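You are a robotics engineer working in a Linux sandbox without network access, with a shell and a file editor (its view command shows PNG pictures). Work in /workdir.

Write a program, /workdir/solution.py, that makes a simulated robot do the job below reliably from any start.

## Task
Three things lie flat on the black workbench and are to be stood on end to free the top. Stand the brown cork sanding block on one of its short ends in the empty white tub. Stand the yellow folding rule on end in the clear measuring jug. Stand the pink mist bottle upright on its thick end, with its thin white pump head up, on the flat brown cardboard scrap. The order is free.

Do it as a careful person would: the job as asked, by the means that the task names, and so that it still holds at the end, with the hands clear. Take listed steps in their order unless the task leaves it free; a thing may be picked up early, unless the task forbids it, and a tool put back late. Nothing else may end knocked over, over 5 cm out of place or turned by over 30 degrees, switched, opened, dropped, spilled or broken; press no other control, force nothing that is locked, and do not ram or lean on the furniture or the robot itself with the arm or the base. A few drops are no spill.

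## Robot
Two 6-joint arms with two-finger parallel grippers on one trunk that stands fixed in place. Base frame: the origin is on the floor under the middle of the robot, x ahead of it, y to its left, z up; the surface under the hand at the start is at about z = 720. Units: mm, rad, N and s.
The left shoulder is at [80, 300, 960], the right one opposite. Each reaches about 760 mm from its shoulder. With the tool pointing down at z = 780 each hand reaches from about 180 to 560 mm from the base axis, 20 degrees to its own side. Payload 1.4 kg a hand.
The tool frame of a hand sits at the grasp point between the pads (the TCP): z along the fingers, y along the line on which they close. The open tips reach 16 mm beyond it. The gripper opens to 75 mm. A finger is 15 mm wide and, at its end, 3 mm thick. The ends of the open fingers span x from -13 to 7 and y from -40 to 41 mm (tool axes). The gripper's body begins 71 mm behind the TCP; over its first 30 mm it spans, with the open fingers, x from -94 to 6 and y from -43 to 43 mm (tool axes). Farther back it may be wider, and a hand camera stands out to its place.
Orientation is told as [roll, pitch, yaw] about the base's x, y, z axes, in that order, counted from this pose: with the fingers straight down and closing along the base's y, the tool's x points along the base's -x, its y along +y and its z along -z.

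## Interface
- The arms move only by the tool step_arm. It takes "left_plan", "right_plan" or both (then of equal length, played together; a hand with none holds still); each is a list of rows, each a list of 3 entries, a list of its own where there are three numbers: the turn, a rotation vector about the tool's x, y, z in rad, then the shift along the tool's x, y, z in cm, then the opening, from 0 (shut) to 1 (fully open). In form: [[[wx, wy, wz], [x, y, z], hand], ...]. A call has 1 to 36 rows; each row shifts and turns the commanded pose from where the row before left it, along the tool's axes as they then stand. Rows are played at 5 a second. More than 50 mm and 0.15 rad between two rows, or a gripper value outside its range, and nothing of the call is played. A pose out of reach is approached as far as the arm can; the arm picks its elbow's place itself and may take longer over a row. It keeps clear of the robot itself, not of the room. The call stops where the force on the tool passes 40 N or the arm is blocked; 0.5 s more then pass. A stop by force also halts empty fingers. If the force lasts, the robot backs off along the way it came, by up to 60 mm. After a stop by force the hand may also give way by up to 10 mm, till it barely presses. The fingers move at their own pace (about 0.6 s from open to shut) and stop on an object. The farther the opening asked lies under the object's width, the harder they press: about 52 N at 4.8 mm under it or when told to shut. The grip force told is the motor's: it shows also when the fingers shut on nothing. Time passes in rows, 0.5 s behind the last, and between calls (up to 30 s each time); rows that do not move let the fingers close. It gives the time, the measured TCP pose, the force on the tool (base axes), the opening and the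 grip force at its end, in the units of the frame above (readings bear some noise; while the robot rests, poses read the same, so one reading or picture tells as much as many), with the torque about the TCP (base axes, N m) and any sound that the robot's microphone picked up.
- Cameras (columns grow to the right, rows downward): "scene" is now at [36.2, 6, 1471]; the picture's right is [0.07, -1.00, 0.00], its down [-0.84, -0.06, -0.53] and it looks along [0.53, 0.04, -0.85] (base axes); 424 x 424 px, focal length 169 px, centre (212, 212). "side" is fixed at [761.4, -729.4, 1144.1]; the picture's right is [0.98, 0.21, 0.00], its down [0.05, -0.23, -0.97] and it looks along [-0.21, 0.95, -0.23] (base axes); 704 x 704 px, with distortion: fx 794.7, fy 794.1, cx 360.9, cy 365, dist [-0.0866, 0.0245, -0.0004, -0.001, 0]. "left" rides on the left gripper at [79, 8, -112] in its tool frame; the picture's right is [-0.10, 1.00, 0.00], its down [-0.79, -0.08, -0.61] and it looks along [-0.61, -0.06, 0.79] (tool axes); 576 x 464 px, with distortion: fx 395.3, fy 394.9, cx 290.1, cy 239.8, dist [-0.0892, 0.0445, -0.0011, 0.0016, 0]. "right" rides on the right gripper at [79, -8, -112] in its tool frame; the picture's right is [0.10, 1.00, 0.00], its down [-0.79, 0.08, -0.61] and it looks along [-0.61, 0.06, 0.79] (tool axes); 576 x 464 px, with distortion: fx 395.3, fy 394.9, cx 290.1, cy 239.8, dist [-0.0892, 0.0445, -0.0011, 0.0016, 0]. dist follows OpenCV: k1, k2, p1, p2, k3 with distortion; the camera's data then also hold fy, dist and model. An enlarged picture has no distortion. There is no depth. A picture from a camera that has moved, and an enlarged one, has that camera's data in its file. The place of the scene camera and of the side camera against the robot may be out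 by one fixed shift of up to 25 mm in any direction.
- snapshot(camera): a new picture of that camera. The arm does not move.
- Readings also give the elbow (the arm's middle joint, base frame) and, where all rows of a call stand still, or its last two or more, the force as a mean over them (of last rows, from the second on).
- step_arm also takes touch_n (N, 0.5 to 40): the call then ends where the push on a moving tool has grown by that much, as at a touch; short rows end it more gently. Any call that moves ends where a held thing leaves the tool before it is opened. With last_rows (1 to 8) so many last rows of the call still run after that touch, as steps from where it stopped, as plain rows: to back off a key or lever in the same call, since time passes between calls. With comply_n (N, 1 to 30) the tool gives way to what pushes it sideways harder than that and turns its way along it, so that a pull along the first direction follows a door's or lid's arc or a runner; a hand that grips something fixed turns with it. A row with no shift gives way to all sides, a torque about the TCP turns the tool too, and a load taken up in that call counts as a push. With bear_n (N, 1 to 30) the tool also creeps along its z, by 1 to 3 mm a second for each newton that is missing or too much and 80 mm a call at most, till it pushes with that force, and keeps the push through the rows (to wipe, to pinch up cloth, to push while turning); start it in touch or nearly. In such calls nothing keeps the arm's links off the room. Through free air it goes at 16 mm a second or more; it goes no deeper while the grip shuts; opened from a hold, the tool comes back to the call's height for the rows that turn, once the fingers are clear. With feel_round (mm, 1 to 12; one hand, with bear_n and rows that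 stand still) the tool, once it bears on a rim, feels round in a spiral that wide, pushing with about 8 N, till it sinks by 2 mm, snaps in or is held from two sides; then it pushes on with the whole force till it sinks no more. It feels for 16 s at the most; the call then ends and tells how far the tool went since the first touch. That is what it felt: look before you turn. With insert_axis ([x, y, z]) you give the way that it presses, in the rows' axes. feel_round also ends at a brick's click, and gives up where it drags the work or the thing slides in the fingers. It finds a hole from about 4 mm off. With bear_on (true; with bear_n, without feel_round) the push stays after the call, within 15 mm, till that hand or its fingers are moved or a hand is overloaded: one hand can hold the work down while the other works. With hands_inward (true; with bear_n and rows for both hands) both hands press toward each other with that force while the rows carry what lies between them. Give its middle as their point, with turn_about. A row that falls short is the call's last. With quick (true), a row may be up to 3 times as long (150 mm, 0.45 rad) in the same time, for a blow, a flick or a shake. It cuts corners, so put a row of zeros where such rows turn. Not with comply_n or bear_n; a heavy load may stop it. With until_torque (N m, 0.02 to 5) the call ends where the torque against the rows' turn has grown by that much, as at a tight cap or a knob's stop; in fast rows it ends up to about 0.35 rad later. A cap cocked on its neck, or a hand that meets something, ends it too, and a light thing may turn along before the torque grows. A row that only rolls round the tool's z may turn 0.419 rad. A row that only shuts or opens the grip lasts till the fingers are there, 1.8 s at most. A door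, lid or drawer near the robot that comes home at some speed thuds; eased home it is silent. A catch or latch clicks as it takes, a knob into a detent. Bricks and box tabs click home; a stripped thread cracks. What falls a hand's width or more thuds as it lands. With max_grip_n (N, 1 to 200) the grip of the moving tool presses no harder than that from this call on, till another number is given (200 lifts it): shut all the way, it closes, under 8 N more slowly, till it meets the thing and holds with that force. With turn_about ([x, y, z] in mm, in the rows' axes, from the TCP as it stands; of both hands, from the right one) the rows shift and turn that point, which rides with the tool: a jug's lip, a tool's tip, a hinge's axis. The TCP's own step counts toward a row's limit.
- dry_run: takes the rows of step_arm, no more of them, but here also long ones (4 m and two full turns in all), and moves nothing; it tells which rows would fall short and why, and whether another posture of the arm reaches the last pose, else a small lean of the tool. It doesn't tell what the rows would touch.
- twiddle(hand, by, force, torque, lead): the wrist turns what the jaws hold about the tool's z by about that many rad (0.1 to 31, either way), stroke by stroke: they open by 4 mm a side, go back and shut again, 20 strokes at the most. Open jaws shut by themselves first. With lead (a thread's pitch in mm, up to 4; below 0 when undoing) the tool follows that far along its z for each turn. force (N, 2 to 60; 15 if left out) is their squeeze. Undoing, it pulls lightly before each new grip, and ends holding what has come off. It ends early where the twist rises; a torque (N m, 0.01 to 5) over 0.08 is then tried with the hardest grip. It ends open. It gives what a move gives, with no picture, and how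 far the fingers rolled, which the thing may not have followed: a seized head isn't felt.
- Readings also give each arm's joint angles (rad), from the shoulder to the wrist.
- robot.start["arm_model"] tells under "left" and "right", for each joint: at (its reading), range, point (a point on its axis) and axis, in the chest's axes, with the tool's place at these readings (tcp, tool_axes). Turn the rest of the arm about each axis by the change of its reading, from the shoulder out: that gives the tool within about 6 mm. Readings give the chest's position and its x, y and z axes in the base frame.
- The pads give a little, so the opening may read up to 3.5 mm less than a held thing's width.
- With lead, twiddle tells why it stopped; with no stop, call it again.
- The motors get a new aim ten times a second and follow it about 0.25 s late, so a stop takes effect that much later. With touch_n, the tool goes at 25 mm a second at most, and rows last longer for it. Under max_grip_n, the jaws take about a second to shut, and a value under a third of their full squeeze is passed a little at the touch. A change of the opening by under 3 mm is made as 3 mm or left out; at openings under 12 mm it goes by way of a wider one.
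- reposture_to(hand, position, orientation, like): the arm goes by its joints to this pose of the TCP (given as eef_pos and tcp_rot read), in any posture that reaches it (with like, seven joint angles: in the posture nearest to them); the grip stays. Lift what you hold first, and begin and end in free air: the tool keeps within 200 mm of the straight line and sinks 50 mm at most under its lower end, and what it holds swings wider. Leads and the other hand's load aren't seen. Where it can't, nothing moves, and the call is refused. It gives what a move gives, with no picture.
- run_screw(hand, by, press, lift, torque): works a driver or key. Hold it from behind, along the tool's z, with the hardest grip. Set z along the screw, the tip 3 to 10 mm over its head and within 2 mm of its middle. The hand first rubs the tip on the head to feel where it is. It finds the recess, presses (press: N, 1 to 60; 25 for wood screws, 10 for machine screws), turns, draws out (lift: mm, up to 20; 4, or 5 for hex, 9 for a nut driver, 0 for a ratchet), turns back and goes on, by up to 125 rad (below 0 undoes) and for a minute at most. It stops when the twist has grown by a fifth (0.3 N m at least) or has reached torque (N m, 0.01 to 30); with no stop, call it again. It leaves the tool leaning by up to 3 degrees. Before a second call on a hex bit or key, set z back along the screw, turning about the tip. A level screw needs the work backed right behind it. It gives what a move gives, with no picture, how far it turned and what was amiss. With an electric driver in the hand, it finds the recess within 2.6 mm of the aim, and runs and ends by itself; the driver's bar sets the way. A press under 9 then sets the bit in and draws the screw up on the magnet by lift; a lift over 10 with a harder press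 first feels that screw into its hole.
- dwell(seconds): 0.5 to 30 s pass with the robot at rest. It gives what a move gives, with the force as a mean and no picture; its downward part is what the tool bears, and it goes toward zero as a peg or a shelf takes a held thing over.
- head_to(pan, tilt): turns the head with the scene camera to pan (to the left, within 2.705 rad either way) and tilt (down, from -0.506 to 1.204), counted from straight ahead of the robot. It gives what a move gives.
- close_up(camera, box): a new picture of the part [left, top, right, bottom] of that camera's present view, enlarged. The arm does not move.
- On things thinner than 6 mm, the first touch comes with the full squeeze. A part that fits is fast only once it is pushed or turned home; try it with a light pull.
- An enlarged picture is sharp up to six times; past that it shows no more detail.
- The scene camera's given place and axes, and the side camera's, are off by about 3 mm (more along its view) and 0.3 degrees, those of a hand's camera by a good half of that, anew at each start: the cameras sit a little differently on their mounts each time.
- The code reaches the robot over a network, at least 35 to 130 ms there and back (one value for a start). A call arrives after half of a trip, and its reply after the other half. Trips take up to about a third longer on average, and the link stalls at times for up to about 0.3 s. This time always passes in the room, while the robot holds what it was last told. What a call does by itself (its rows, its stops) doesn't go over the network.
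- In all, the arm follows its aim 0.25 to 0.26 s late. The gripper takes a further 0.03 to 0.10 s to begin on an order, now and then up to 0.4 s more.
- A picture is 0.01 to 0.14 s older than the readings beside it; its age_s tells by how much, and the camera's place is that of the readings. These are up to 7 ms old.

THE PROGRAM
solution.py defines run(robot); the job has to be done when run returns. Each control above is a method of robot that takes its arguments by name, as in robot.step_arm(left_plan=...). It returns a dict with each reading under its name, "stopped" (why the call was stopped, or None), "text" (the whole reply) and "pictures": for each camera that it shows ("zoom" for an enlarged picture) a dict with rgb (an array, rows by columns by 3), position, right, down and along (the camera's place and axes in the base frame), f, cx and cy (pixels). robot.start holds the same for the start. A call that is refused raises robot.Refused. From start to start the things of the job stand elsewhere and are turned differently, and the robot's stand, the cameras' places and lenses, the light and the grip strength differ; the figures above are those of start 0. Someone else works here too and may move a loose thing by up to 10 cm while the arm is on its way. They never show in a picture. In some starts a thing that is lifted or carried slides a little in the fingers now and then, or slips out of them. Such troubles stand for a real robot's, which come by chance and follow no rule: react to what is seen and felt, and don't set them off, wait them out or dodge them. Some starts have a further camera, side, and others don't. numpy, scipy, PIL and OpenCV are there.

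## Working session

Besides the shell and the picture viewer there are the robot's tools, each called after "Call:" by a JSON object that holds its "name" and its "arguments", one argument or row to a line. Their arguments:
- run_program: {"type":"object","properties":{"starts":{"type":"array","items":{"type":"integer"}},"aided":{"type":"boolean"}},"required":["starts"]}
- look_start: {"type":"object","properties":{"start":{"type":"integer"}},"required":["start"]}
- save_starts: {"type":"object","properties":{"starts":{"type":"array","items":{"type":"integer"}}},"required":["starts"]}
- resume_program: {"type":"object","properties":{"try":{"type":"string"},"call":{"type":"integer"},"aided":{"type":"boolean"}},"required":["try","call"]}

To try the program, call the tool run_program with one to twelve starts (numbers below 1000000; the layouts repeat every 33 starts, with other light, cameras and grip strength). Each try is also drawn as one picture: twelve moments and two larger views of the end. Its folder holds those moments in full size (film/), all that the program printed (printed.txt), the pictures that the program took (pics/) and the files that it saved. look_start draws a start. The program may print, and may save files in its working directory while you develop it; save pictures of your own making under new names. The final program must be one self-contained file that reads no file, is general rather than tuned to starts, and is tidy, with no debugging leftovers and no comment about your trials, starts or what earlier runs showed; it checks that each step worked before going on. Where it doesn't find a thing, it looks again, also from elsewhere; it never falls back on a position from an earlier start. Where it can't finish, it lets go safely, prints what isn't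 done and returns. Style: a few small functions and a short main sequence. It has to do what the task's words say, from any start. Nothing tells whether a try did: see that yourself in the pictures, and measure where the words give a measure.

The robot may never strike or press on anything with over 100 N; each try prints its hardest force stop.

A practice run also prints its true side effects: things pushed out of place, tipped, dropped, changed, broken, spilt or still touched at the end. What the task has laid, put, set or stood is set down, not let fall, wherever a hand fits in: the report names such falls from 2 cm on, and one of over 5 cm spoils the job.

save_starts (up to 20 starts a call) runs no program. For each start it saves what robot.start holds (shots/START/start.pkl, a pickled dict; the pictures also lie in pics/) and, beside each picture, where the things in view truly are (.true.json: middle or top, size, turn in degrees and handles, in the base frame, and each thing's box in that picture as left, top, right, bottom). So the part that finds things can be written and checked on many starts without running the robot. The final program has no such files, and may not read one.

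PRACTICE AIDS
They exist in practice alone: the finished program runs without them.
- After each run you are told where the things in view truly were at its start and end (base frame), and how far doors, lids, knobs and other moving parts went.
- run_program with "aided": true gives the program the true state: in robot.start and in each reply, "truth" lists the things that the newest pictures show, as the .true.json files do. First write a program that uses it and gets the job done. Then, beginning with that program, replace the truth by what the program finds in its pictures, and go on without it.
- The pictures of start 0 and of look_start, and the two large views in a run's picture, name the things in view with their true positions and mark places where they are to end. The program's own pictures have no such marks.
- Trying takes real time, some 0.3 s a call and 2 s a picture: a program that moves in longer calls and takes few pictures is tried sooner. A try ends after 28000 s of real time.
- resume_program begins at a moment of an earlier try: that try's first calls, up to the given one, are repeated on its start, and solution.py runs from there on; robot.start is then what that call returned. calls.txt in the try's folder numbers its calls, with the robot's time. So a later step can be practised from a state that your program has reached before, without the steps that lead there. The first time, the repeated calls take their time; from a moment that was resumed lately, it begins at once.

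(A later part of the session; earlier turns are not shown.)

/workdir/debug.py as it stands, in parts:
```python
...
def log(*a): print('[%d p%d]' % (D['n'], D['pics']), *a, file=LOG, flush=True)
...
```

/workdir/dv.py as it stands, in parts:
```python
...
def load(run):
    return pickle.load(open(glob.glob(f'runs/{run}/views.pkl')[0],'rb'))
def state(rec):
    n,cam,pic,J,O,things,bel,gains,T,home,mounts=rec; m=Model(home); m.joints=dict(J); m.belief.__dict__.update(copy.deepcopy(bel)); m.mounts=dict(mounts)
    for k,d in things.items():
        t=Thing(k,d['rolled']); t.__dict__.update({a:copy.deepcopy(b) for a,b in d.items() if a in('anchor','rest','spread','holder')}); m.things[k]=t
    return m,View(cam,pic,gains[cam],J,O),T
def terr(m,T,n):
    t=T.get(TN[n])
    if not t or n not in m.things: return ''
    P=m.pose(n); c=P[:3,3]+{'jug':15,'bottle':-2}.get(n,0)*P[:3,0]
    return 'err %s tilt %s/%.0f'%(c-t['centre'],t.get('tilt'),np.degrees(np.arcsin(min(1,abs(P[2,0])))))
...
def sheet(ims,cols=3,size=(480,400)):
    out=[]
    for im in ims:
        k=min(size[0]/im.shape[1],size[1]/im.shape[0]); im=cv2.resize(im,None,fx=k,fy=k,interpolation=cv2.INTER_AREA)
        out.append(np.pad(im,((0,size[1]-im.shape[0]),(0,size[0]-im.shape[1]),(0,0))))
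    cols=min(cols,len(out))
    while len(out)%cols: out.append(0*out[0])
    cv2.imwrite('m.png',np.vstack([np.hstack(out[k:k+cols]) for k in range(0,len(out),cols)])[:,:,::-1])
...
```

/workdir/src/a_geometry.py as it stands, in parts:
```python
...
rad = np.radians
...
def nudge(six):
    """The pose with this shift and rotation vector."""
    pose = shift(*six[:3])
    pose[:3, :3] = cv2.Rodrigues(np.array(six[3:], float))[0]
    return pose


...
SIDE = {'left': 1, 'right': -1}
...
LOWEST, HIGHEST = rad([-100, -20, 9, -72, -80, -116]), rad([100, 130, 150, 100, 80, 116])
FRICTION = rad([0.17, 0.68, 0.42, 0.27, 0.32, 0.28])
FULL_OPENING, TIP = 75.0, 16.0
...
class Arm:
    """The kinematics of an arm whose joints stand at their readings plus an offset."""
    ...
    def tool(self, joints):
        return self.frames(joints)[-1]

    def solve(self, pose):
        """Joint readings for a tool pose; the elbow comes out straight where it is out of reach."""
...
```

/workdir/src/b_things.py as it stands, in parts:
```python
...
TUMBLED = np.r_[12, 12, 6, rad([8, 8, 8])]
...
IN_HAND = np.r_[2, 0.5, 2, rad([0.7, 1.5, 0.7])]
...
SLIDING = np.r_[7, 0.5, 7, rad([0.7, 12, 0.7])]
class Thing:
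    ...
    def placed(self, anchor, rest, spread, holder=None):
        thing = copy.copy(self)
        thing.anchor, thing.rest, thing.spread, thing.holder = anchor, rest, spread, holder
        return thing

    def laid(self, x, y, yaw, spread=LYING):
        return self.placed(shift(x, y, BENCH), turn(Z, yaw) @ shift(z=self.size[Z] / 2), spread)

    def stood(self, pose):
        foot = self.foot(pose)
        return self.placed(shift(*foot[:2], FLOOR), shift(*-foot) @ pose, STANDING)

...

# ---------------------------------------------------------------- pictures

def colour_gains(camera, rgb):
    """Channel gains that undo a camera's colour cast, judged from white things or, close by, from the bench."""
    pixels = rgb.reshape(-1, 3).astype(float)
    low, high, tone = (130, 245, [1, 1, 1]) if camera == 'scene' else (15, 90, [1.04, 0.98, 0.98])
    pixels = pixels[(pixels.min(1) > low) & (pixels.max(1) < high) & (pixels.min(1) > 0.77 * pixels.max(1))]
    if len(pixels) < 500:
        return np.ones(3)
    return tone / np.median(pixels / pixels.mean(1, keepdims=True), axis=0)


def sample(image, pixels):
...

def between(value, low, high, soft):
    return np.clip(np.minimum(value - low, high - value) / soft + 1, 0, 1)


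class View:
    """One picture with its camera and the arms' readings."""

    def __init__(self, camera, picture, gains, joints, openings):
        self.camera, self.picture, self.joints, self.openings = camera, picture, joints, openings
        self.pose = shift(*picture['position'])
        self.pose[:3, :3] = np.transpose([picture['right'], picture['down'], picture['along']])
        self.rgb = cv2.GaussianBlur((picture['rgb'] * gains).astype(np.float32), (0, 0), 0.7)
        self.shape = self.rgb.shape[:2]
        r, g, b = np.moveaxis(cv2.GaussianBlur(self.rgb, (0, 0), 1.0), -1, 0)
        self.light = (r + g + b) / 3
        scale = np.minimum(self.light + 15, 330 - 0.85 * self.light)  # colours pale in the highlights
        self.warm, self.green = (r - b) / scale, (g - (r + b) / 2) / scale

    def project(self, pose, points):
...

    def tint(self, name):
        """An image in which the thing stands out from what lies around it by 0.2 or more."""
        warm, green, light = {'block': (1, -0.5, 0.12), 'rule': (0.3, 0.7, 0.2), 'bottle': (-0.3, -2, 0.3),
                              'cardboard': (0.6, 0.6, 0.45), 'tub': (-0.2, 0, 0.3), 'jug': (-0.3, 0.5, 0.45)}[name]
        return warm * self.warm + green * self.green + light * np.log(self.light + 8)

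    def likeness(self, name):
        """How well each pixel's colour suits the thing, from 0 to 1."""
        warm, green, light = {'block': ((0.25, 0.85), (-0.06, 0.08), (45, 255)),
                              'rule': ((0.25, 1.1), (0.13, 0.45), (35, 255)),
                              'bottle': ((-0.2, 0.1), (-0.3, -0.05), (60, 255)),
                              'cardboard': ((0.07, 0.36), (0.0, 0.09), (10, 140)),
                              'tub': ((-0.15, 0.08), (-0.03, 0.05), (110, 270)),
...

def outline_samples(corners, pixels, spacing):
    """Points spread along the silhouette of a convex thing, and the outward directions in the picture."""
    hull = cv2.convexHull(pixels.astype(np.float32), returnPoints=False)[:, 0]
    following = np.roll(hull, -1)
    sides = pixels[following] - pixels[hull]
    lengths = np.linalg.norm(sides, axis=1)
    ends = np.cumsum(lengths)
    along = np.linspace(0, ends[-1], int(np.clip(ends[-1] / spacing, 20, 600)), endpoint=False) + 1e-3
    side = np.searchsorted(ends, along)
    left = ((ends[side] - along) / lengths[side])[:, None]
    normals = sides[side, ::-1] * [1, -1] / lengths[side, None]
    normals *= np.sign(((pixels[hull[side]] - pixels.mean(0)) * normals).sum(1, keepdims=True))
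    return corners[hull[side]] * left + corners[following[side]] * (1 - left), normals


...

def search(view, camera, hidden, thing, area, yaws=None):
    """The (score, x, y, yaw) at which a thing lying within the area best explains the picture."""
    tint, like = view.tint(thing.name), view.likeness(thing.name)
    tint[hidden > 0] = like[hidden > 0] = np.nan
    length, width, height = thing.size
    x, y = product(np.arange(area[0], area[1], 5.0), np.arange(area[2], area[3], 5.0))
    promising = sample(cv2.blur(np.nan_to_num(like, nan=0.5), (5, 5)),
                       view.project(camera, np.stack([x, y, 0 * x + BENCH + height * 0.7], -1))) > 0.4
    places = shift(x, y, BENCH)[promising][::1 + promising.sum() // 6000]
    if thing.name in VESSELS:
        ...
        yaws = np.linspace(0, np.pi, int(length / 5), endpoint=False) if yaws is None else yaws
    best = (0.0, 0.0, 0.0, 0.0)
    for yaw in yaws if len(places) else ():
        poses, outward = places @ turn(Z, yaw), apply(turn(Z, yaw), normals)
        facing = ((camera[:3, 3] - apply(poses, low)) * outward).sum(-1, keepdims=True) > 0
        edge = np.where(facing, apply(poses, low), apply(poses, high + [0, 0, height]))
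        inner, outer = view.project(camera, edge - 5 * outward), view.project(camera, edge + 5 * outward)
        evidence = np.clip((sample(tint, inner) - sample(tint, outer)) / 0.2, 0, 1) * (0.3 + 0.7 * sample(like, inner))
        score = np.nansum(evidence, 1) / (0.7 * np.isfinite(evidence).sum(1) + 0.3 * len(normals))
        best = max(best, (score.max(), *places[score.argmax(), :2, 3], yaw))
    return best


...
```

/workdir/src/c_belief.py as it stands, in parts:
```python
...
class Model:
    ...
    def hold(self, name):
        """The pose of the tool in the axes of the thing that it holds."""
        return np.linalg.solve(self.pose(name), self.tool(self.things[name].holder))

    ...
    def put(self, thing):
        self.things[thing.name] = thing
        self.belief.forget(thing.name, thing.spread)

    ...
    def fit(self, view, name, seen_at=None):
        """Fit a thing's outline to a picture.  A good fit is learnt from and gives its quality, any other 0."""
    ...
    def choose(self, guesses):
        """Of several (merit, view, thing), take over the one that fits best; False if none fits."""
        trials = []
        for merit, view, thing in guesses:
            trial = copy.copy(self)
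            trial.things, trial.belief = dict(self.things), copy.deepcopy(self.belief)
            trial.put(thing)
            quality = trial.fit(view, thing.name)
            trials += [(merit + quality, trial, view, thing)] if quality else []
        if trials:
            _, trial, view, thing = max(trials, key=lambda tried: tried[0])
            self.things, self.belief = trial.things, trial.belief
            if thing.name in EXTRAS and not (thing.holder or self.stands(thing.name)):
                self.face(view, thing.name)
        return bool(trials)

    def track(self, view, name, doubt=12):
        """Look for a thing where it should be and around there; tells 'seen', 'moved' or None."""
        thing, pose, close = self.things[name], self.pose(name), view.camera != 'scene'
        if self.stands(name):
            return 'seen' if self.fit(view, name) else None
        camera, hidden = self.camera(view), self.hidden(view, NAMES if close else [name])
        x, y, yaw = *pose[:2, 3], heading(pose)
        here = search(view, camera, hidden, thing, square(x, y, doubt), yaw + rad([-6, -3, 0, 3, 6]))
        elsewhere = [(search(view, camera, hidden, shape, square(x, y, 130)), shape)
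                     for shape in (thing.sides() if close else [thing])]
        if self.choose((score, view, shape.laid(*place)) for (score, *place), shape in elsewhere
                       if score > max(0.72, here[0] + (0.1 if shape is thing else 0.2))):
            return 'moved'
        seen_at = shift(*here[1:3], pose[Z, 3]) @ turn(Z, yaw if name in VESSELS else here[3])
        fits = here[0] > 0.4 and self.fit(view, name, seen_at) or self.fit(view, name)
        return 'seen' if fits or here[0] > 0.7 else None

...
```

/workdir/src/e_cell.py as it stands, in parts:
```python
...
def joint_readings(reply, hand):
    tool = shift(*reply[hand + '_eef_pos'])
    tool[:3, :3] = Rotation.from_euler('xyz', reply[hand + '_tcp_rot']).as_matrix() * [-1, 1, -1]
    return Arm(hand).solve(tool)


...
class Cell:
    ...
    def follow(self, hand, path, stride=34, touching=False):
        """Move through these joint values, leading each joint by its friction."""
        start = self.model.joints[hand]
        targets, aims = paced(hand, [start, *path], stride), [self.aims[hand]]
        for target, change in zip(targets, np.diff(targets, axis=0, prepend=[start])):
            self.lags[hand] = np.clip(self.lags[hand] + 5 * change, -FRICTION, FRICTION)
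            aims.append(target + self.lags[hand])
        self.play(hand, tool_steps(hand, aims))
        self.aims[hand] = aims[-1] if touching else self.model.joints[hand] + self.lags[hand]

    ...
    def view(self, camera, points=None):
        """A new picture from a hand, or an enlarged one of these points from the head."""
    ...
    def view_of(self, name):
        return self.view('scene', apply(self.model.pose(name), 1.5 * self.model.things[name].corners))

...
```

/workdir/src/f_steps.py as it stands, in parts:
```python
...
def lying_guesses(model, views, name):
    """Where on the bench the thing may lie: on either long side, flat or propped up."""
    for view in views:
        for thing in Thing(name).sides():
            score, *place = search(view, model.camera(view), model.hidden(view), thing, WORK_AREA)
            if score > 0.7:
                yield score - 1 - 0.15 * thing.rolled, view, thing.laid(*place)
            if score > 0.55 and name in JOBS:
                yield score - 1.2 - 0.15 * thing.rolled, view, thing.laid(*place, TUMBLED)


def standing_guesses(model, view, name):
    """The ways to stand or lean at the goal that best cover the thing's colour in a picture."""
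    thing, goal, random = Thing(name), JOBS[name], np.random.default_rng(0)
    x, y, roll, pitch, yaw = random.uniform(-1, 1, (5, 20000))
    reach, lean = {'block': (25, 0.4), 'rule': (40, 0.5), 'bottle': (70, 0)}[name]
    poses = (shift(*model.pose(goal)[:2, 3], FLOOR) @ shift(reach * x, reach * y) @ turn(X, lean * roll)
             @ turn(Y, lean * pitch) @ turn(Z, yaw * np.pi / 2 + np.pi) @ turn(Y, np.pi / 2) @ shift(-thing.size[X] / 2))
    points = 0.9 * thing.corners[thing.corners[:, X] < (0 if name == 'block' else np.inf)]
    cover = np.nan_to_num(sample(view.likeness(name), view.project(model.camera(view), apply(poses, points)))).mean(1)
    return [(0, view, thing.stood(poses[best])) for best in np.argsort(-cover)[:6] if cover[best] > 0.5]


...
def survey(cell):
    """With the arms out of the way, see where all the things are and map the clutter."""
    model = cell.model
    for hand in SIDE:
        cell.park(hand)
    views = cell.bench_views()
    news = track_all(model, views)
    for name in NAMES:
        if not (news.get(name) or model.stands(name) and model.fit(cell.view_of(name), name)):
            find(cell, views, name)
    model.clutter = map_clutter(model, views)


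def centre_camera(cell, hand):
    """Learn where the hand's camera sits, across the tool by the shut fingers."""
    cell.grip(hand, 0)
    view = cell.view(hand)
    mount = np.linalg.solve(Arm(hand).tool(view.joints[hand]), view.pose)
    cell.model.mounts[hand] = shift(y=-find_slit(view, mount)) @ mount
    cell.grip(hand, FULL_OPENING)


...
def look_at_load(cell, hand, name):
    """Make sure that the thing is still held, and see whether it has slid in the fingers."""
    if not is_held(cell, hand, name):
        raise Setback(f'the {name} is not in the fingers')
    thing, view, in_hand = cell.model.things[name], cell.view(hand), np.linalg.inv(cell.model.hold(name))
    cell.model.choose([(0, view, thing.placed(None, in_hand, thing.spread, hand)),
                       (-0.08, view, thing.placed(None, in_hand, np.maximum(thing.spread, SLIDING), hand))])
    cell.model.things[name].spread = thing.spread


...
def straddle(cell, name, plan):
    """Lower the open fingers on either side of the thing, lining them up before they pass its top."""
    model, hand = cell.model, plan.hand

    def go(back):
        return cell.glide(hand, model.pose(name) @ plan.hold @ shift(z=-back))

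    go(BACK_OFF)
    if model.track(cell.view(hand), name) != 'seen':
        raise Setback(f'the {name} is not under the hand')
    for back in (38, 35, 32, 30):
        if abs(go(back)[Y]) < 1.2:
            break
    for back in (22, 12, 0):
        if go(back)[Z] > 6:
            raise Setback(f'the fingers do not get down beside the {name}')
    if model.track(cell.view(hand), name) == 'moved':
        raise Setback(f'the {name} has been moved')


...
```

View /workdir/m.png

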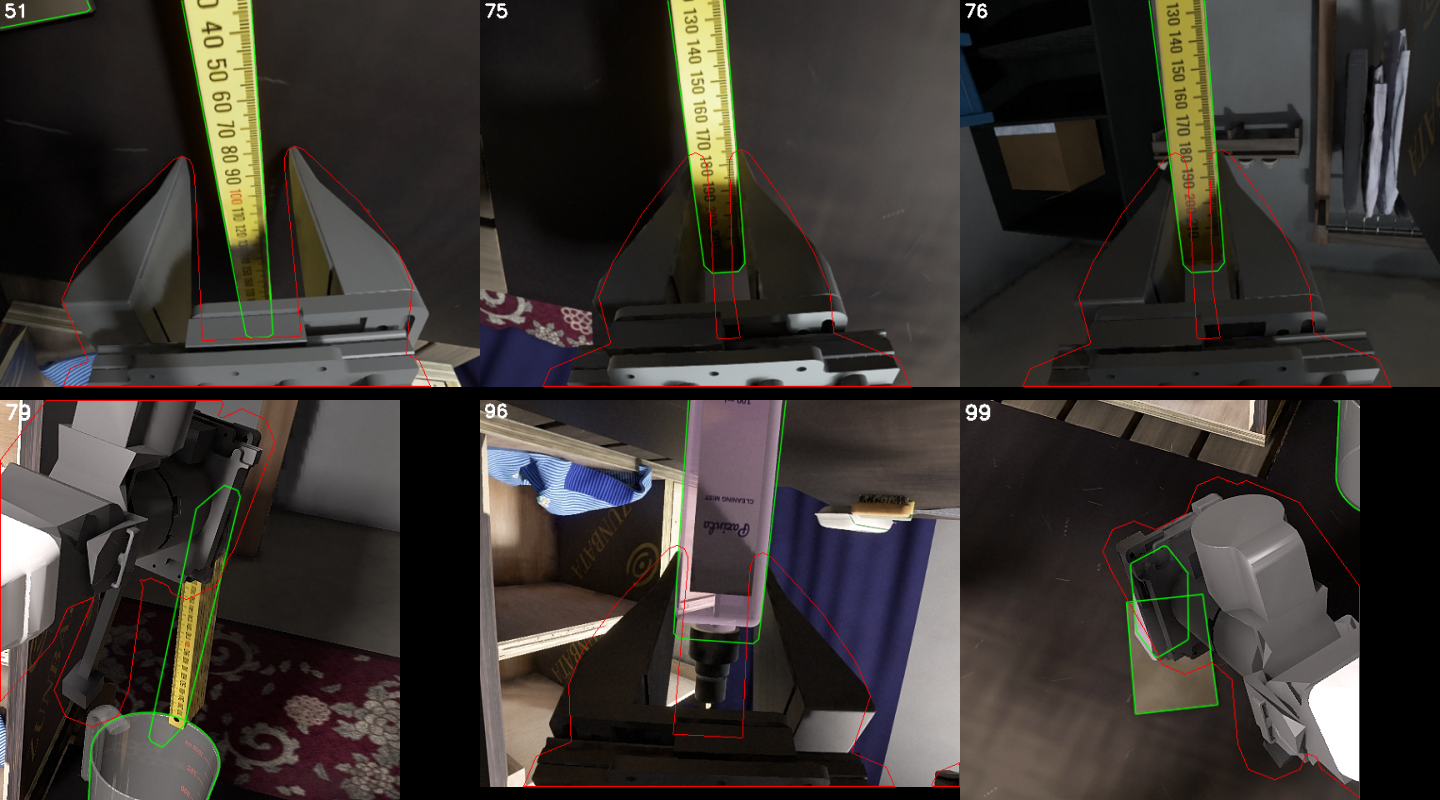

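```bash
cd /workdir; cat > t_fric.py <<'EOF'
from dv import *
np.set_printoptions(precision=2)
start,moves=pickle.load(open(f'runs/{sys.argv[1]}/moves.pkl','rb'))
cmd={h:Arm(h).tool(joint_readings(start,h)) for h in SIDE}; prev={h:joint_readings(start,h) for h in SIDE}; pa=dict(prev)
for i,(k,r,off,held,T) in enumerate(moves):
    for h in SIDE:
        if h+'_plan' in k:
            for w,s,o in k[h+'_plan']: cmd[h]=cmd[h]@nudge(np.r_[np.array(s)*10,w])
            a=Arm(h).solve(cmd[h]); q=joint_readings(r,h)
            if int(sys.argv[2])<=i<int(sys.argv[3]): print(i,h[0],'%2d'%len(k[h+'_plan']),'daim',np.degrees(a-pa[h]),'dq',np.degrees(q-prev[h]),'aim-q',np.degrees(a-q),list(held))
            prev[h]=q; pa[h]=a
EOF
python t_fric.py 013_start103 60 130 | sed 's/  */ /g'
```

```text
60 l 15 daim [53.24 28.22 14.61 36.93 0.51 1.31] dq [52.72 27.84 14. 36.63 0.91 1.24] aim-q [ 0.57 0.82 0.5 0.68 0.08 -0. ] []
61 l 2 daim [0. 0. 0. 0. 0. 0.] dq [-0.01 0. 0.04 0.02 0.12 -0.01] aim-q [ 0.58 0.81 0.46 0.66 -0.03 0.01] []
62 l 15 daim [-41.78 -57.98 -45.94 -8.63 0.59 -20.29] dq [-40.97 -56.36 -44.96 -7.83 0.46 -19.9 ] aim-q [-0.24 -0.81 -0.52 -0.15 0.1 -0.38] []
63 l 8 daim [-0.54 -8.27 -0.07 -0.07 -0.13 0.71] dq [-0.66 -8.26 -0.23 -0.24 -0.13 0.04] aim-q [-0.11 -0.82 -0.37 0.03 0.11 0.29] []
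64 l 2 daim [ 0.46 -0.85 1.19 -0.81 0.25 0.08] dq [ 0.09 -1.03 0.57 -0.78 0.21 0.29] aim-q [ 0.26 -0.63 0.26 -0. 0.16 0.09] []
65 l 3 daim [ 0.08 -1.71 0.08 -2.22 -0.34 -0.72] dq [ 0.05 -1.72 0.17 -1.8 -0.02 -0.58] aim-q [ 0.29 -0.61 0.16 -0.42 -0.16 -0.05] []
66 l 2 daim [ 0.06 -1.26 -0.42 -1.7 -0.2 1.01] dq [ 0.22 -1.02 0.01 -1.92 -0.34 0.88] aim-q [ 0.13 -0.85 -0.28 -0.19 -0.02 0.08] []
67 l 2 daim [-0.45 -1.8 -0.67 -1.27 0.76 -0.94] dq [-0.3 -1.99 -0.29 -1.55 0.47 -0.7 ] aim-q [-0.02 -0.67 -0.66 0.09 0.26 -0.15] []
68 l 10 daim [-0.14 14.77 -0.62 6.58 -0.01 -0.15] dq [-0.08 12.45 -1.83 6.9 -0.03 -0.19] aim-q [-0.08 1.65 0.54 -0.24 0.29 -0.11] []
69 l 2 daim [0. 0. 0. 0. 0. 0.] dq [ 0.01 -0.05 -0.1 0.09 0.12 -0.05] aim-q [-0.09 1.7 0.64 -0.33 0.17 -0.07] []
70 l 15 daim [43.42 57.34 46.52 7.95 -2.16 21.61] dq [43.17 57.71 46.48 6.86 -1.92 21.5 ] aim-q [ 0.16 1.33 0.68 0.76 -0.07 0.04] []
71 l 2 daim [0. 0. 0. 0. 0. 0.] dq [-0.11 0.47 0.54 -0.02 0.15 -0.1 ] aim-q [ 0.26 0.86 0.14 0.77 -0.22 0.14] []
72 l 15 daim [-43.33 -58.13 -45.53 -8.58 2.27 -21.53] dq [-43.05 -56.73 -44.74 -8.23 1.77 -21.44] aim-q [-0.02 -0.53 -0.65 0.43 0.29 0.05] []
73 l 8 daim [ 0.48 -8. -0.47 1.1 -0.85 1.11] dq [ 0.37 -7.82 -1.2 1.26 -0.54 0.99] aim-q [ 0.09 -0.71 0.08 0.27 -0.02 0.17] []
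74 l 2 daim [ 0.02 -1.19 1.55 -2.07 0.94 -0.99] dq [-0.09 -1.27 1.3 -1.71 0.71 -0.35] aim-q [ 0.2 -0.63 0.33 -0.09 0.21 -0.46] []
75 l 2 daim [ 0.12 -0.27 -1.37 -0.23 -1.05 -0.07] dq [ 0.14 -0.19 -0.3 -0.43 -0.61 -0.36] aim-q [ 0.18 -0.72 -0.74 0.11 -0.23 -0.17] []
76 l 2 daim [ 0.02 -1.61 0.08 -1.59 0.83 0.89] dq [ 0.08 -1.85 -0.23 -1.38 0.25 0.7 ] aim-q [ 0.12 -0.48 -0.43 -0.1 0.35 0.02] []
77 l 2 daim [-0.22 -1.01 1.11 -1.52 -0.33 -0.9 ] dq [-0.06 -0.29 1.26 -1.98 0.02 -0.33] aim-q [-0.03 -1.2 -0.58 0.36 0.01 -0.55] []
78 l 2 daim [ 0.24 -2.28 -1.86 -1.02 -0.44 0.19] dq [ 0.17 -3.1 -2.08 -0.41 -0.35 0.02] aim-q [ 0.04 -0.37 -0.35 -0.25 -0.08 -0.39] []
79 l 2 daim [0. 0. 0. 0. 0. 0.] dq [ 0. -0.07 -0.17 0.1 0.02 -0.17] aim-q [ 0.04 -0.3 -0.19 -0.35 -0.11 -0.22] []
80 l 8 daim [-0.03 7.96 -1.17 4.31 0.05 -0.18] dq [ 0.03 5.99 -1.11 4.25 -0.06 -0.23] aim-q [-0.02 1.67 -0.24 -0.29 -0. -0.17] ['rule']
81 l 14 daim [ 8.36 17.74 18.57 9.72 2.62 -40.43] dq [ 8.3 18.06 18. 9.15 2.51 -40.01] aim-q [ 0.04 1.35 0.32 0.28 0.1 -0.59] ['rule']
82 l 10 daim [ 1.4 -15.3 -5.79 -11.39 0.69 -30.51] dq [ 1.23 -14.11 -5.22 -10.98 0.69 -30.78] aim-q [ 0.21 0.16 -0.25 -0.13 0.1 -0.32] ['rule']
83 l 2 daim [-0.09 0.7 -0.59 1.62 0.16 0.68] dq [ 0.01 0.15 -0.19 1.14 0.03 0.13] aim-q [ 0.12 0.7 -0.65 0.36 0.22 0.23] ['rule']
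84 l 3 daim [-0.16 -2.66 1.23 -3.42 0.13 -0.12] dq [ 0.06 -1.97 0.29 -2.78 0.29 0.16] aim-q [-0.1 0.01 0.3 -0.28 0.06 -0.05] ['rule']
85 l 2 daim [-0.22 -0.59 0.23 -0.71 -0.8 -0.65] dq [-0.23 -0.25 0.46 -0.96 -0.2 -0.56] aim-q [-0.09 -0.33 0.06 -0.03 -0.55 -0.13] ['rule']
86 l 2 daim [ 0.34 -0.48 -0.38 -0.61 0.15 0.56] dq [ 0.24 -0.71 -0.21 -0.7 -0.02 0.48] aim-q [ 0.01 -0.1 -0.11 0.06 -0.38 -0.06] ['rule']
87 l 2 daim [-0.34 -0.48 0.63 -0.6 0.26 -0.48] dq [-0.1 -0.32 0.54 -0.68 -0. -0.05] aim-q [-0.24 -0.26 -0.01 0.14 -0.12 -0.49] ['rule']
88 l 2 daim [ 0.02 -0.52 -0.79 -0.57 0.24 -0.08] dq [-0.08 -0.28 -0.3 -0.3 0.13 -0.22] aim-q [-0.14 -0.5 -0.5 -0.13 -0.02 -0.35] ['rule']
89 l 2 daim [-0.08 0.51 -0.05 -0.15 0.09 -0.18] dq [-0.09 -0.05 -0.33 -0.5 0.03 -0.2 ] aim-q [-0.13 0.05 -0.23 0.23 0.04 -0.32] ['rule']
90 l 2 daim [0. 0. 0. 0. 0. 0.] dq [-0.01 -0.03 -0.05 0.13 -0. -0.02] aim-q [-0.12 0.09 -0.18 0.1 0.04 -0.3 ] []
91 l 10 daim [-0.52 14.45 -2.12 7.11 0.08 -0.67] dq [-0.58 13.18 -2.49 7.02 -0.09 -0.86] aim-q [-0.06 1.36 0.2 0.18 0.2 -0.11] []
92 l 14 daim [33.82 50.96 36.37 9.06 -4.78 93.24] dq [33.4 51.28 36. 8.7 -4.32 92.95] aim-q [ 0.36 1.04 0.57 0.54 -0.26 0.19] []
93 l 15 daim [-14.32 -64.89 -53.28 2.66 -14.23 -73.2 ] dq [-13.55 -63. -51.87 3.05 -14.05 -72.55] aim-q [-0.41 -0.86 -0.83 0.16 -0.43 -0.46] []
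94 l 8 daim [-0.64 -8.87 -1.69 0.39 -0.26 -0.08] dq [-0.69 -9.2 -2.17 0.27 -0.45 -0.16] aim-q [-0.35 -0.53 -0.35 0.27 -0.24 -0.37] []
95 l 2 daim [-0.11 0.25 2.52 -1.86 0.82 -0.11] dq [-0.02 -0.1 2.16 -1.58 0.1 0.04] aim-q [-0.44 -0.18 0.01 -0.01 0.49 -0.52] []
96 l 2 daim [-0.17 -0.28 -1.04 -0.26 0.09 -0.23] dq [-0.33 -0.09 -0.63 -0.07 0.23 -0.29] aim-q [-0.29 -0.38 -0.39 -0.19 0.34 -0.45] []
97 l 2 daim [ 0.39 -0.19 1.58 -0.72 -0.81 -0.03] dq [ 0.13 0.08 1.77 -1.14 -0.12 -0.24] aim-q [-0.03 -0.64 -0.57 0.22 -0.35 -0.25] []
98 l 2 daim [-0.45 -0.44 -1.73 0.53 -0.04 0.71] dq [-0.09 -0.79 -2.21 0.72 -0.24 0.57] aim-q [-0.38 -0.29 -0.09 0.03 -0.14 -0.1 ] []
99 l 2 daim [-0.27 -0.26 2.85 -2.4 0.81 -1.22] dq [-0.16 -0.04 2.69 -2.4 0.26 -0.84] aim-q [-0.49 -0.5 0.07 0.02 0.41 -0.48] []
100 l 2 daim [-0.4 -1.03 0.08 -1.23 -0.62 -0.12] dq [-0.38 -0.64 0.47 -1.4 -0.32 -0.17] aim-q [-0.51 -0.89 -0.32 0.19 0.11 -0.42] []
101 l 2 daim [-0.36 -1.46 0.35 -1.72 0.71 -0.3 ] dq [-0.63 -1.88 -0.04 -1.06 0.55 -0.34] aim-q [-0.24 -0.47 0.07 -0.47 0.28 -0.38] []
102 l 2 daim [0. 0. 0. 0. 0. 0.] dq [ 0.05 -0.28 -0.61 -0.03 -0.16 0.02] aim-q [-0.29 -0.18 0.68 -0.44 0.44 -0.39] []
103 l 8 daim [ 0.06 8.03 -1.71 3.74 -0.16 0.02] dq [-0.18 5.99 -1.65 3.16 1.09 -0.06] aim-q [-0.05 1.87 0.62 0.14 -0.8 -0.31] ['rule']
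104 l 27 daim [-39.43 49.55 -27.59 2.09 8.57 40.45] dq [-38.63 50.47 -26.45 3.53 7.17 40.15] aim-q [-0.85 0.94 -0.51 -1.3 0.6 -0.02] ['rule']
105 l 17 daim [-13.15 -37.09 11.13 -48.26 5.52 30.16] dq [-13.69 -35.57 11.36 -47.86 5.85 29.85] aim-q [-0.31 -0.57 -0.73 -1.7 0.26 0.29] ['rule']
106 l 5 daim [ -0.37 12.5 17.06 -11.69 -2.42 -0.74] dq [ -0.4 10.62 16.92 -11.6 -1.77 -0.49] aim-q [-0.28 1.31 -0.6 -1.79 -0.39 0.03] ['rule']
107 l 5 daim [ 0.99 1.35 5.54 -0.23 2.33 1.95] dq [ 0.89 1.54 6.07 -1.07 0.94 1.62] aim-q [-0.19 1.12 -1.13 -0.95 1.01 0.36] ['rule']
108 l 3 daim [-0.47 -2.64 -5.4 6.32 0.84 0.09] dq [-0.31 -1.34 -5.54 6.29 0.98 0.12] aim-q [-0.34 -0.18 -0.99 -0.93 0.87 0.32] ['rule']
109 l 5 daim [ 0.53 -1.02 2.89 -2.47 -0.79 -0.15] dq [ 0.16 -1.13 2.04 -1.67 0.32 -0.06] aim-q [ 0.03 -0.07 -0.15 -1.73 -0.24 0.24] ['rule']
110 l 2 daim [ 0.02 -0.9 1.17 -1.68 -0.45 0.14] dq [ 0.17 -0.64 1.53 -1.95 -0.9 0.13] aim-q [-0.12 -0.33 -0.51 -1.45 0.21 0.25] ['rule']
111 l 3 daim [-0.48 -1.39 0.57 -1.03 1.09 -0.48] dq [-0.28 -1.41 0.65 -1.35 0.82 -0.17] aim-q [-0.32 -0.31 -0.59 -1.13 0.48 -0.06] ['rule']
112 l 3 daim [ 0.47 -1.26 0.61 -0.91 -1.01 0.47] dq [ 0.25 -1.47 0.36 -0.84 -0.52 0.23] aim-q [-0.09 -0.1 -0.35 -1.2 -0.01 0.19] ['rule']
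113 l 3 daim [-0.46 -1.11 0.87 -1.27 0.8 -0.69] dq [-0.15 -0.87 1.21 -1.31 0.46 -0.46] aim-q [-0.4 -0.35 -0.69 -1.16 0.32 -0.04] ['rule']
114 l 3 daim [ 0.2 -1.73 -0.05 -1. -0.96 0.87] dq [-0.08 -1.71 0.03 -0.36 -0.25 0.58] aim-q [-0.12 -0.36 -0.77 -1.8 -0.38 0.26] ['rule']
115 l 2 daim [ 0.29 -1.61 0.02 -1.6 -0.06 -0.83] dq [ 0.22 -1.66 0. -1.46 -0.39 -0.62] aim-q [-0.06 -0.32 -0.75 -1.94 -0.05 0.04] ['rule']
116 l 3 daim [-0.44 -1.53 0.17 -1.13 0.97 0.94] dq [-0.21 -1.54 0.13 -1.99 0.23 0.74] aim-q [-0.28 -0.31 -0.71 -1.08 0.69 0.24] ['rule']
117 l 3 daim [ 0.45 -1.73 -0.27 0.04 0.09 -0.97] dq [ 0.21 -1.67 0.02 -0.13 0.18 -0.54] aim-q [-0.04 -0.36 -1. -0.91 0.59 -0.19] ['rule']
118 l 3 daim [-0.44 -1.87 -1.22 -0.58 -0.52 0.73] dq [-0.24 -1.84 -0.74 -0.14 0.05 0.33] aim-q [-0.24 -0.39 -1.49 -1.35 0.02 0.2 ] ['rule']
119 l 2 daim [ 0.47 -0.5 1.05 -0.69 -0.36 -0.76] dq [ 0.27 -0.49 0.17 -1.11 -0.21 -0.38] aim-q [-0.03 -0.4 -0.61 -0.93 -0.12 -0.19] ['rule']
120 l 2 daim [-0.34 -0.51 -0.14 0.37 0.38 0.57] dq [-0.18 -0.32 -0.02 0.1 -0.04 0.11] aim-q [-0.19 -0.59 -0.73 -0.67 0.29 0.28] ['rule']
121 l 2 daim [ 0.23 -0.5 -0.3 -0.72 0.27 -0.01] dq [ 0.11 -0.25 -0.22 -0.37 0.06 -0.03] aim-q [-0.07 -0.84 -0.81 -1.02 0.49 0.3 ] ['rule']
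122 l 2 daim [ 0.06 0.4 -0.14 -0.26 -0.05 -0.12] dq [-0.05 -0.17 -0.28 -0.17 0.28 -0.03] aim-q [ 0.04 -0.28 -0.67 -1.11 0.16 0.22] ['rule']
123 l 2 daim [0. 0. 0. 0. 0. 0.] dq [ 0.01 0.04 -0.23 -0.59 -0.03 0.07] aim-q [ 0.04 -0.32 -0.44 -0.52 0.2 0.15] []
124 l 9 daim [-0.18 13.67 12.02 -0.14 0.28 -0. ] dq [-0.06 12.33 11.25 -0.57 0.39 0.06] aim-q [-0.08 1.02 0.33 -0.09 0.08 0.09] []
125 l 6 daim [ 6.31 11.44 6.87 13.94 -1.73 -3.53] dq [ 6.4 11.45 7.24 12.96 -2.01 -2.9 ] aim-q [-0.17 1. -0.04 0.89 0.37 -0.55] []
126 l 20 daim [61.31 36.56 27.46 52.42 1.94 5.39] dq [61.11 36.43 26.51 53.02 2.34 5.03] aim-q [ 0.03 1.14 0.9 0.3 -0.02 -0.19] []
127 r 2 daim [0. 0. 0. 0. 0. 0.] dq [-0.09 0.45 0.27 0.01 0.07 0.29] aim-q [ 0.27 0.03 -0.31 0.2 -0.13 0.4 ] []
128 r 18 daim [ 66.71 -32.21 14.78 -44.43 26.24 103.68] dq [ 66.72 -32.08 14.58 -45.12 25.7 103.89] aim-q [ 0.26 -0.1 -0.12 0.89 0.42 0.19] []
129 r 7 daim [ 0.06 -6.83 0.28 1.33 0.01 -1.03] dq [ 0.09 -6.5 0.22 2.29 0.25 -0.95] aim-q [ 0.23 -0.43 -0.05 -0.07 0.18 0.11] []
```

```bash
cd /workdir; cp -r src old/src_v2; python - <<'EOF'
import re
def sub(f,a,b,n=1):
    s=open(f).read(); assert s.count(a)>=1,(f,a); s=s.replace(a,b) if n==0 else s.replace(a,b,n); open(f,'w').write(s)
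f='src/b_things.py'
s=open(f).read()
i=s.index("    def tint(self, name):"); j=s.index("def outline_samples")
s=s[:i]+'''    def tint(self, name):
        """An image in which the thing stands out from what lies around it by 0.2 or more."""
        return -sum(abs(weight) * np.abs(feature - (high if weight > 0 else low))
                    for feature, (low, high, weight) in zip(self.features, COLOURS[name]))

    def likeness(self, name):
        """How well each pixel's colour suits the thing, from 0 to 1."""
        return np.prod([np.clip(np.minimum(feature - low, high - feature) / soft + 1, 0, 1)
                        for feature, (low, high, _), soft in zip(self.features, COLOURS[name], (0.1, 0.04, 0.36))], 0)


'''+s[j:]
i=s.index("def between("); j=s.index("class View:")
s=s[:i]+s[j:]
s=s.replace('''        self.warm, self.green = (r - b) / scale, (g - (r + b) / 2) / scale
''','''        self.features = (r - b) / scale, (g - (r + b) / 2) / scale, np.log(self.light + 8)
''')
s=s.replace('''# ---------------------------------------------------------------- pictures

''','''# ---------------------------------------------------------------- pictures

# For warmth, greenness and log brightness: a thing's range, and the weight that sets it off from the bench.
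COLOURS = {'block': ((0.25, 0.85, 1), (-0.06, 0.08, -0.5), (3.95, 5.6, 0.12)),
           'rule': ((0.25, 1.1, 0.3), (0.13, 0.45, 0.7), (3.74, 5.6, 0.2)),
           'bottle': ((-0.2, 0.1, -0.3), (-0.3, -0.05, -2), (4.2, 5.6, 0.3)),
           'cardboard': ((0.07, 0.36, 0.6), (0.0, 0.09, 0.6), (2.83, 5.0, 0.45)),
           'tub': ((-0.15, 0.08, -0.2), (-0.03, 0.05, 0), (4.76, 5.63, 0.3)),
           'jug': ((-0.22, 0.05, -0.3), (-0.07, 0.06, 0.5), (3.95, 5.06, 0.45))}


''')
s=s.replace('''def search(view, camera, hidden, thing, area, yaws=None):
    """The (score, x, y, yaw) at which a thing lying within the area best explains the picture."""''','''def search(view, camera, hidden, thing, area, yaws=None, unseen=0.3):
    """The (score, x, y, yaw) at which a thing lying within the area best explains the picture.

    The score is the mean evidence for an edge along the outline, where a hidden part weighs `unseen`.
    """''')
s=s.replace("(0.7 * np.isfinite(evidence).sum(1) + 0.3 * len(normals))","np.where(np.isfinite(evidence), 1, unseen).sum(1)")
open(f,'w').write(s)
f='src/c_belief.py'
sub(f,"yaw + rad([-6, -3, 0, 3, 6]))","yaw + rad([-6, -3, 0, 3, 6]), 0.1)")
sub(f,'''        """Of several (merit, view, thing), take over the one that fits best; False if none fits."""''','''        """Of several (merit, thing, views...), take over the one that fits best; False if none fits."""''')
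sub(f,"for merit, view, thing in guesses:","for merit, thing, *views in guesses:")
sub(f,'''            quality = trial.fit(view, thing.name)
            trials += [(merit + quality, trial, view, thing)] if quality else []''','''            quality = sum(trial.fit(view, thing.name) for view in views)
            trials += [(merit + quality, trial, views[0], thing)] if quality else []''')
sub(f,"(score, view, shape.laid(*place))","(score, shape.laid(*place), view)")
f='src/f_steps.py'
sub(f,"view, thing.laid(*place)\n","thing.laid(*place), view\n")
sub(f,"view, thing.laid(*place, TUMBLED)","thing.laid(*place, TUMBLED), view")
sub(f,"(0, view, thing.stood(poses[best]))","(0, thing.stood(poses[best]), view)")
sub(f,'''    thing, view, in_hand = cell.model.things[name], cell.view(hand), np.linalg.inv(cell.model.hold(name))
    cell.model.choose([(0, view, thing.placed(None, in_hand, thing.spread, hand)),
                       (-0.08, view, thing.placed(None, in_hand, np.maximum(thing.spread, SLIDING), hand))])
''','''    thing, in_hand = cell.model.things[name], np.linalg.inv(cell.model.hold(name))
    views = cell.view(hand), cell.view_of(name)
    cell.model.choose((merit, thing.placed(None, in_hand, spread, hand), *views)
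                      for merit, spread in ((0.02, thing.spread), (0, np.maximum(thing.spread, SLIDING))))
''')
sub(f,"        model.fit(cell.view_of(name), name)\n    raise","    raise")
sub(f,"    if model.track(cell.view(hand), name) == 'moved':\n","    view = cell.view(hand)\n    if not model.fit(view, name) and model.track(view, name) == 'moved':\n")
f='src/e_cell.py'
sub(f,"np.clip(self.lags[hand] + 5 * change, -FRICTION, FRICTION)","np.clip(self.lags[hand] + FRICTION * change / rad(0.13), -FRICTION, FRICTION)")
sub('src/a_geometry.py',"[0.17, 0.68, 0.42, 0.27, 0.32, 0.28]","[0.14, 0.68, 0.42, 0.27, 0.28, 0.2]")
EOF
cat > t_ld.py <<'EOF'
from dv import *
V=load(sys.argv[1])
for a in sys.argv[2:]:
    n,*ps=a.split(','); 
    for spread in (IN_HAND,SLIDING):
        m,v,T=state(V[int(ps[0])-1]); t=m.things[n]; m.put(t.placed(None,np.linalg.inv(m.hold(n)),np.maximum(spread,IN_HAND),t.holder)); s=''
        for p in ps:
            _,v,T=state(V[int(p)-1]); q=m.fit(v,n); s+=' %.2f(q%.2f s%.0f) %s'%(q,m.quality,m.surprise,terr(m,T,n))
        print(a,s)
EOF
python t_ld.py 013_start103 rule,75 rule,76,79 rule,80,83 bottle,95 bottle,96,99 block,38,41 block,23; python t_ld.py 013_start100 bottle,84 bottle,85,88 rule,53,56 block,38,41 bottle,69,72; ./build.sh
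```

```text
rule,75  0.93(q0.95 s1) err [ 1.6 -1.1  6.9] tilt 8/3
rule,75  0.93(q0.96 s3) err [  5.  -10.2   0.1] tilt 8/7
rule,76,79  0.92(q0.96 s4) err [-9.   2.8  1. ] tilt 101/89 0.66(q0.90 s24) err [-0.3 -1.7  8.8] tilt 101/83
rule,76,79  0.98(q0.99 s1) err [ 3.5 -1.8  0.9] tilt 101/79 0.97(q0.97 s0) err [ 2.4 -1.1  0.3] tilt 101/79
rule,80,83  0.98(q0.99 s1) err [0.9 2.5 7.2] tilt 103/81 0.85(q0.90 s5) err [ 1.9 -0.6  6.7] tilt 103/79
rule,80,83  0.98(q0.99 s0) err [5.4 0.7 7.5] tilt 103/76 0.87(q0.92 s4) err [ 2.2 -0.5  5. ] tilt 103/79
bottle,95  0.90(q0.91 s0) err [ 1.4 -1.2  0.8] tilt 91/1
bottle,95  0.89(q0.90 s0) err [ 1.3 -1.   1.1] tilt 91/1
bottle,96,99  0.72(q0.77 s5) err [ 3.9 -0.3  6.3] tilt 4/89 0.00(q0.00 s0) err [ 2.9 -0.3  6.3] tilt 4/89
bottle,96,99  0.00(q0.36 s63) err [ 1.9 -3.   8.6] tilt 4/90 0.00(q0.00 s0) err [ 0.9 -3.   8.6] tilt 4/90
block,38,41  0.95(q1.00 s5) err [ 3.5 -5.   1.6] tilt 94/88 0.95(q0.98 s3) err [ 3.8 -1.9 -0.5] tilt 94/88
block,38,41  0.98(q0.99 s1) err [ 4.3 -5.8  0.9] tilt 94/85 0.93(q0.98 s4) err [ 4.  -1.6 -2.3] tilt 94/86
block,23  0.73(q1.00 s27) err [0.6 0.7 1.6] tilt 6/4
block,23  0.97(q1.00 s3) err [0.8 0.1 0.1] tilt 6/5
bottle,84  0.88(q0.90 s1) err [-0.2  0.   2.4] tilt 88/1
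bottle,84  0.92(q0.92 s0) err [0.4 1.  3.4] tilt 88/2
bottle,85,88  0.92(q0.92 s0) err [-1.1  2.3 -0.4] tilt 1/89 0.98(q1.00 s2) err [-0.2  0.8  0.9] tilt 1/89
bottle,85,88  0.92(q0.92 s0) err [-1.5  2.6 -0.6] tilt 1/89 0.98(q1.00 s2) err [-0.2  0.8  0.9] tilt 1/89
rule,53,56  0.99(q0.99 s0) err [-0.   1.6  3.6] tilt 90/90 0.93(q0.94 s2) err [-0.5 -0.4  3.6] tilt 90/90
rule,53,56  0.98(q0.98 s0) err [-0.2  1.6  3.6] tilt 90/90 0.93(q0.94 s1) err [-0.2 -0.5  3.7] tilt 90/89
block,38,41  0.99(q0.99 s0) err [ 0.7 -3.6  4.1] tilt 89/89 0.98(q1.00 s2) err [ 0.7 -0.9  2.4] tilt 89/88
block,38,41  0.99(q0.99 s0) err [ 0.8 -3.7  4.1] tilt 89/89 0.98(q1.00 s2) err [ 0.8 -0.9  2.5] tilt 89/88
bottle,69,72  1.00(q1.00 s0) err [ 2.6 -0.5  2. ] tilt 91/1 0.74(q0.82 s8) err [1.3 3.2 1.2] tilt 91/1
bottle,69,72  1.00(q1.00 s0) err [ 2.6 -0.5  2. ] tilt 91/1 0.74(q0.82 s8) err [1.4 3.3 1.1] tilt 91/1
1291 solution.py
```

```bash
cd /workdir; cat > t_edge.py <<'EOF'
import dv
from dv import *
V=load(sys.argv[1]); n=sys.argv[2]; m,v,T=state(V[int(sys.argv[3])-1]); t=m.things[n]
if t.holder: m.put(t.placed(None,np.linalg.inv(m.hold(n)),np.maximum(SLIDING,IN_HAND),t.holder))
ims=[]; fe=dv.find_edges
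def spy(view,tint,pixels,normals,reach):
    r=fe(view,tint,pixels,normals,reach); im=view.picture['rgb'].copy()
    if not ims: ims.append(cv2.cvtColor(np.clip(255+tint*200,0,255).astype(np.uint8),cv2.COLOR_GRAY2RGB))
    for p,nn,d in zip(pixels,normals,r):
        cv2.circle(im,tuple(p.astype(int).tolist()),1,(0,255,0),-1)
        if np.isfinite(d): cv2.circle(im,tuple((p+nn*d).astype(int).tolist()),2,(255,0,0),-1)
    ims.append(im); return r
dv.find_edges=spy
print(m.fit(v,n),m.quality,m.surprise,terr(m,T,n)); sheet(ims[:6])
EOF
python t_edge.py 013_start103 bottle 96
```

```text
0 0.3611111111111111 62.750497635423955 err [ 1.9 -3.   8.6] tilt 4/90
```

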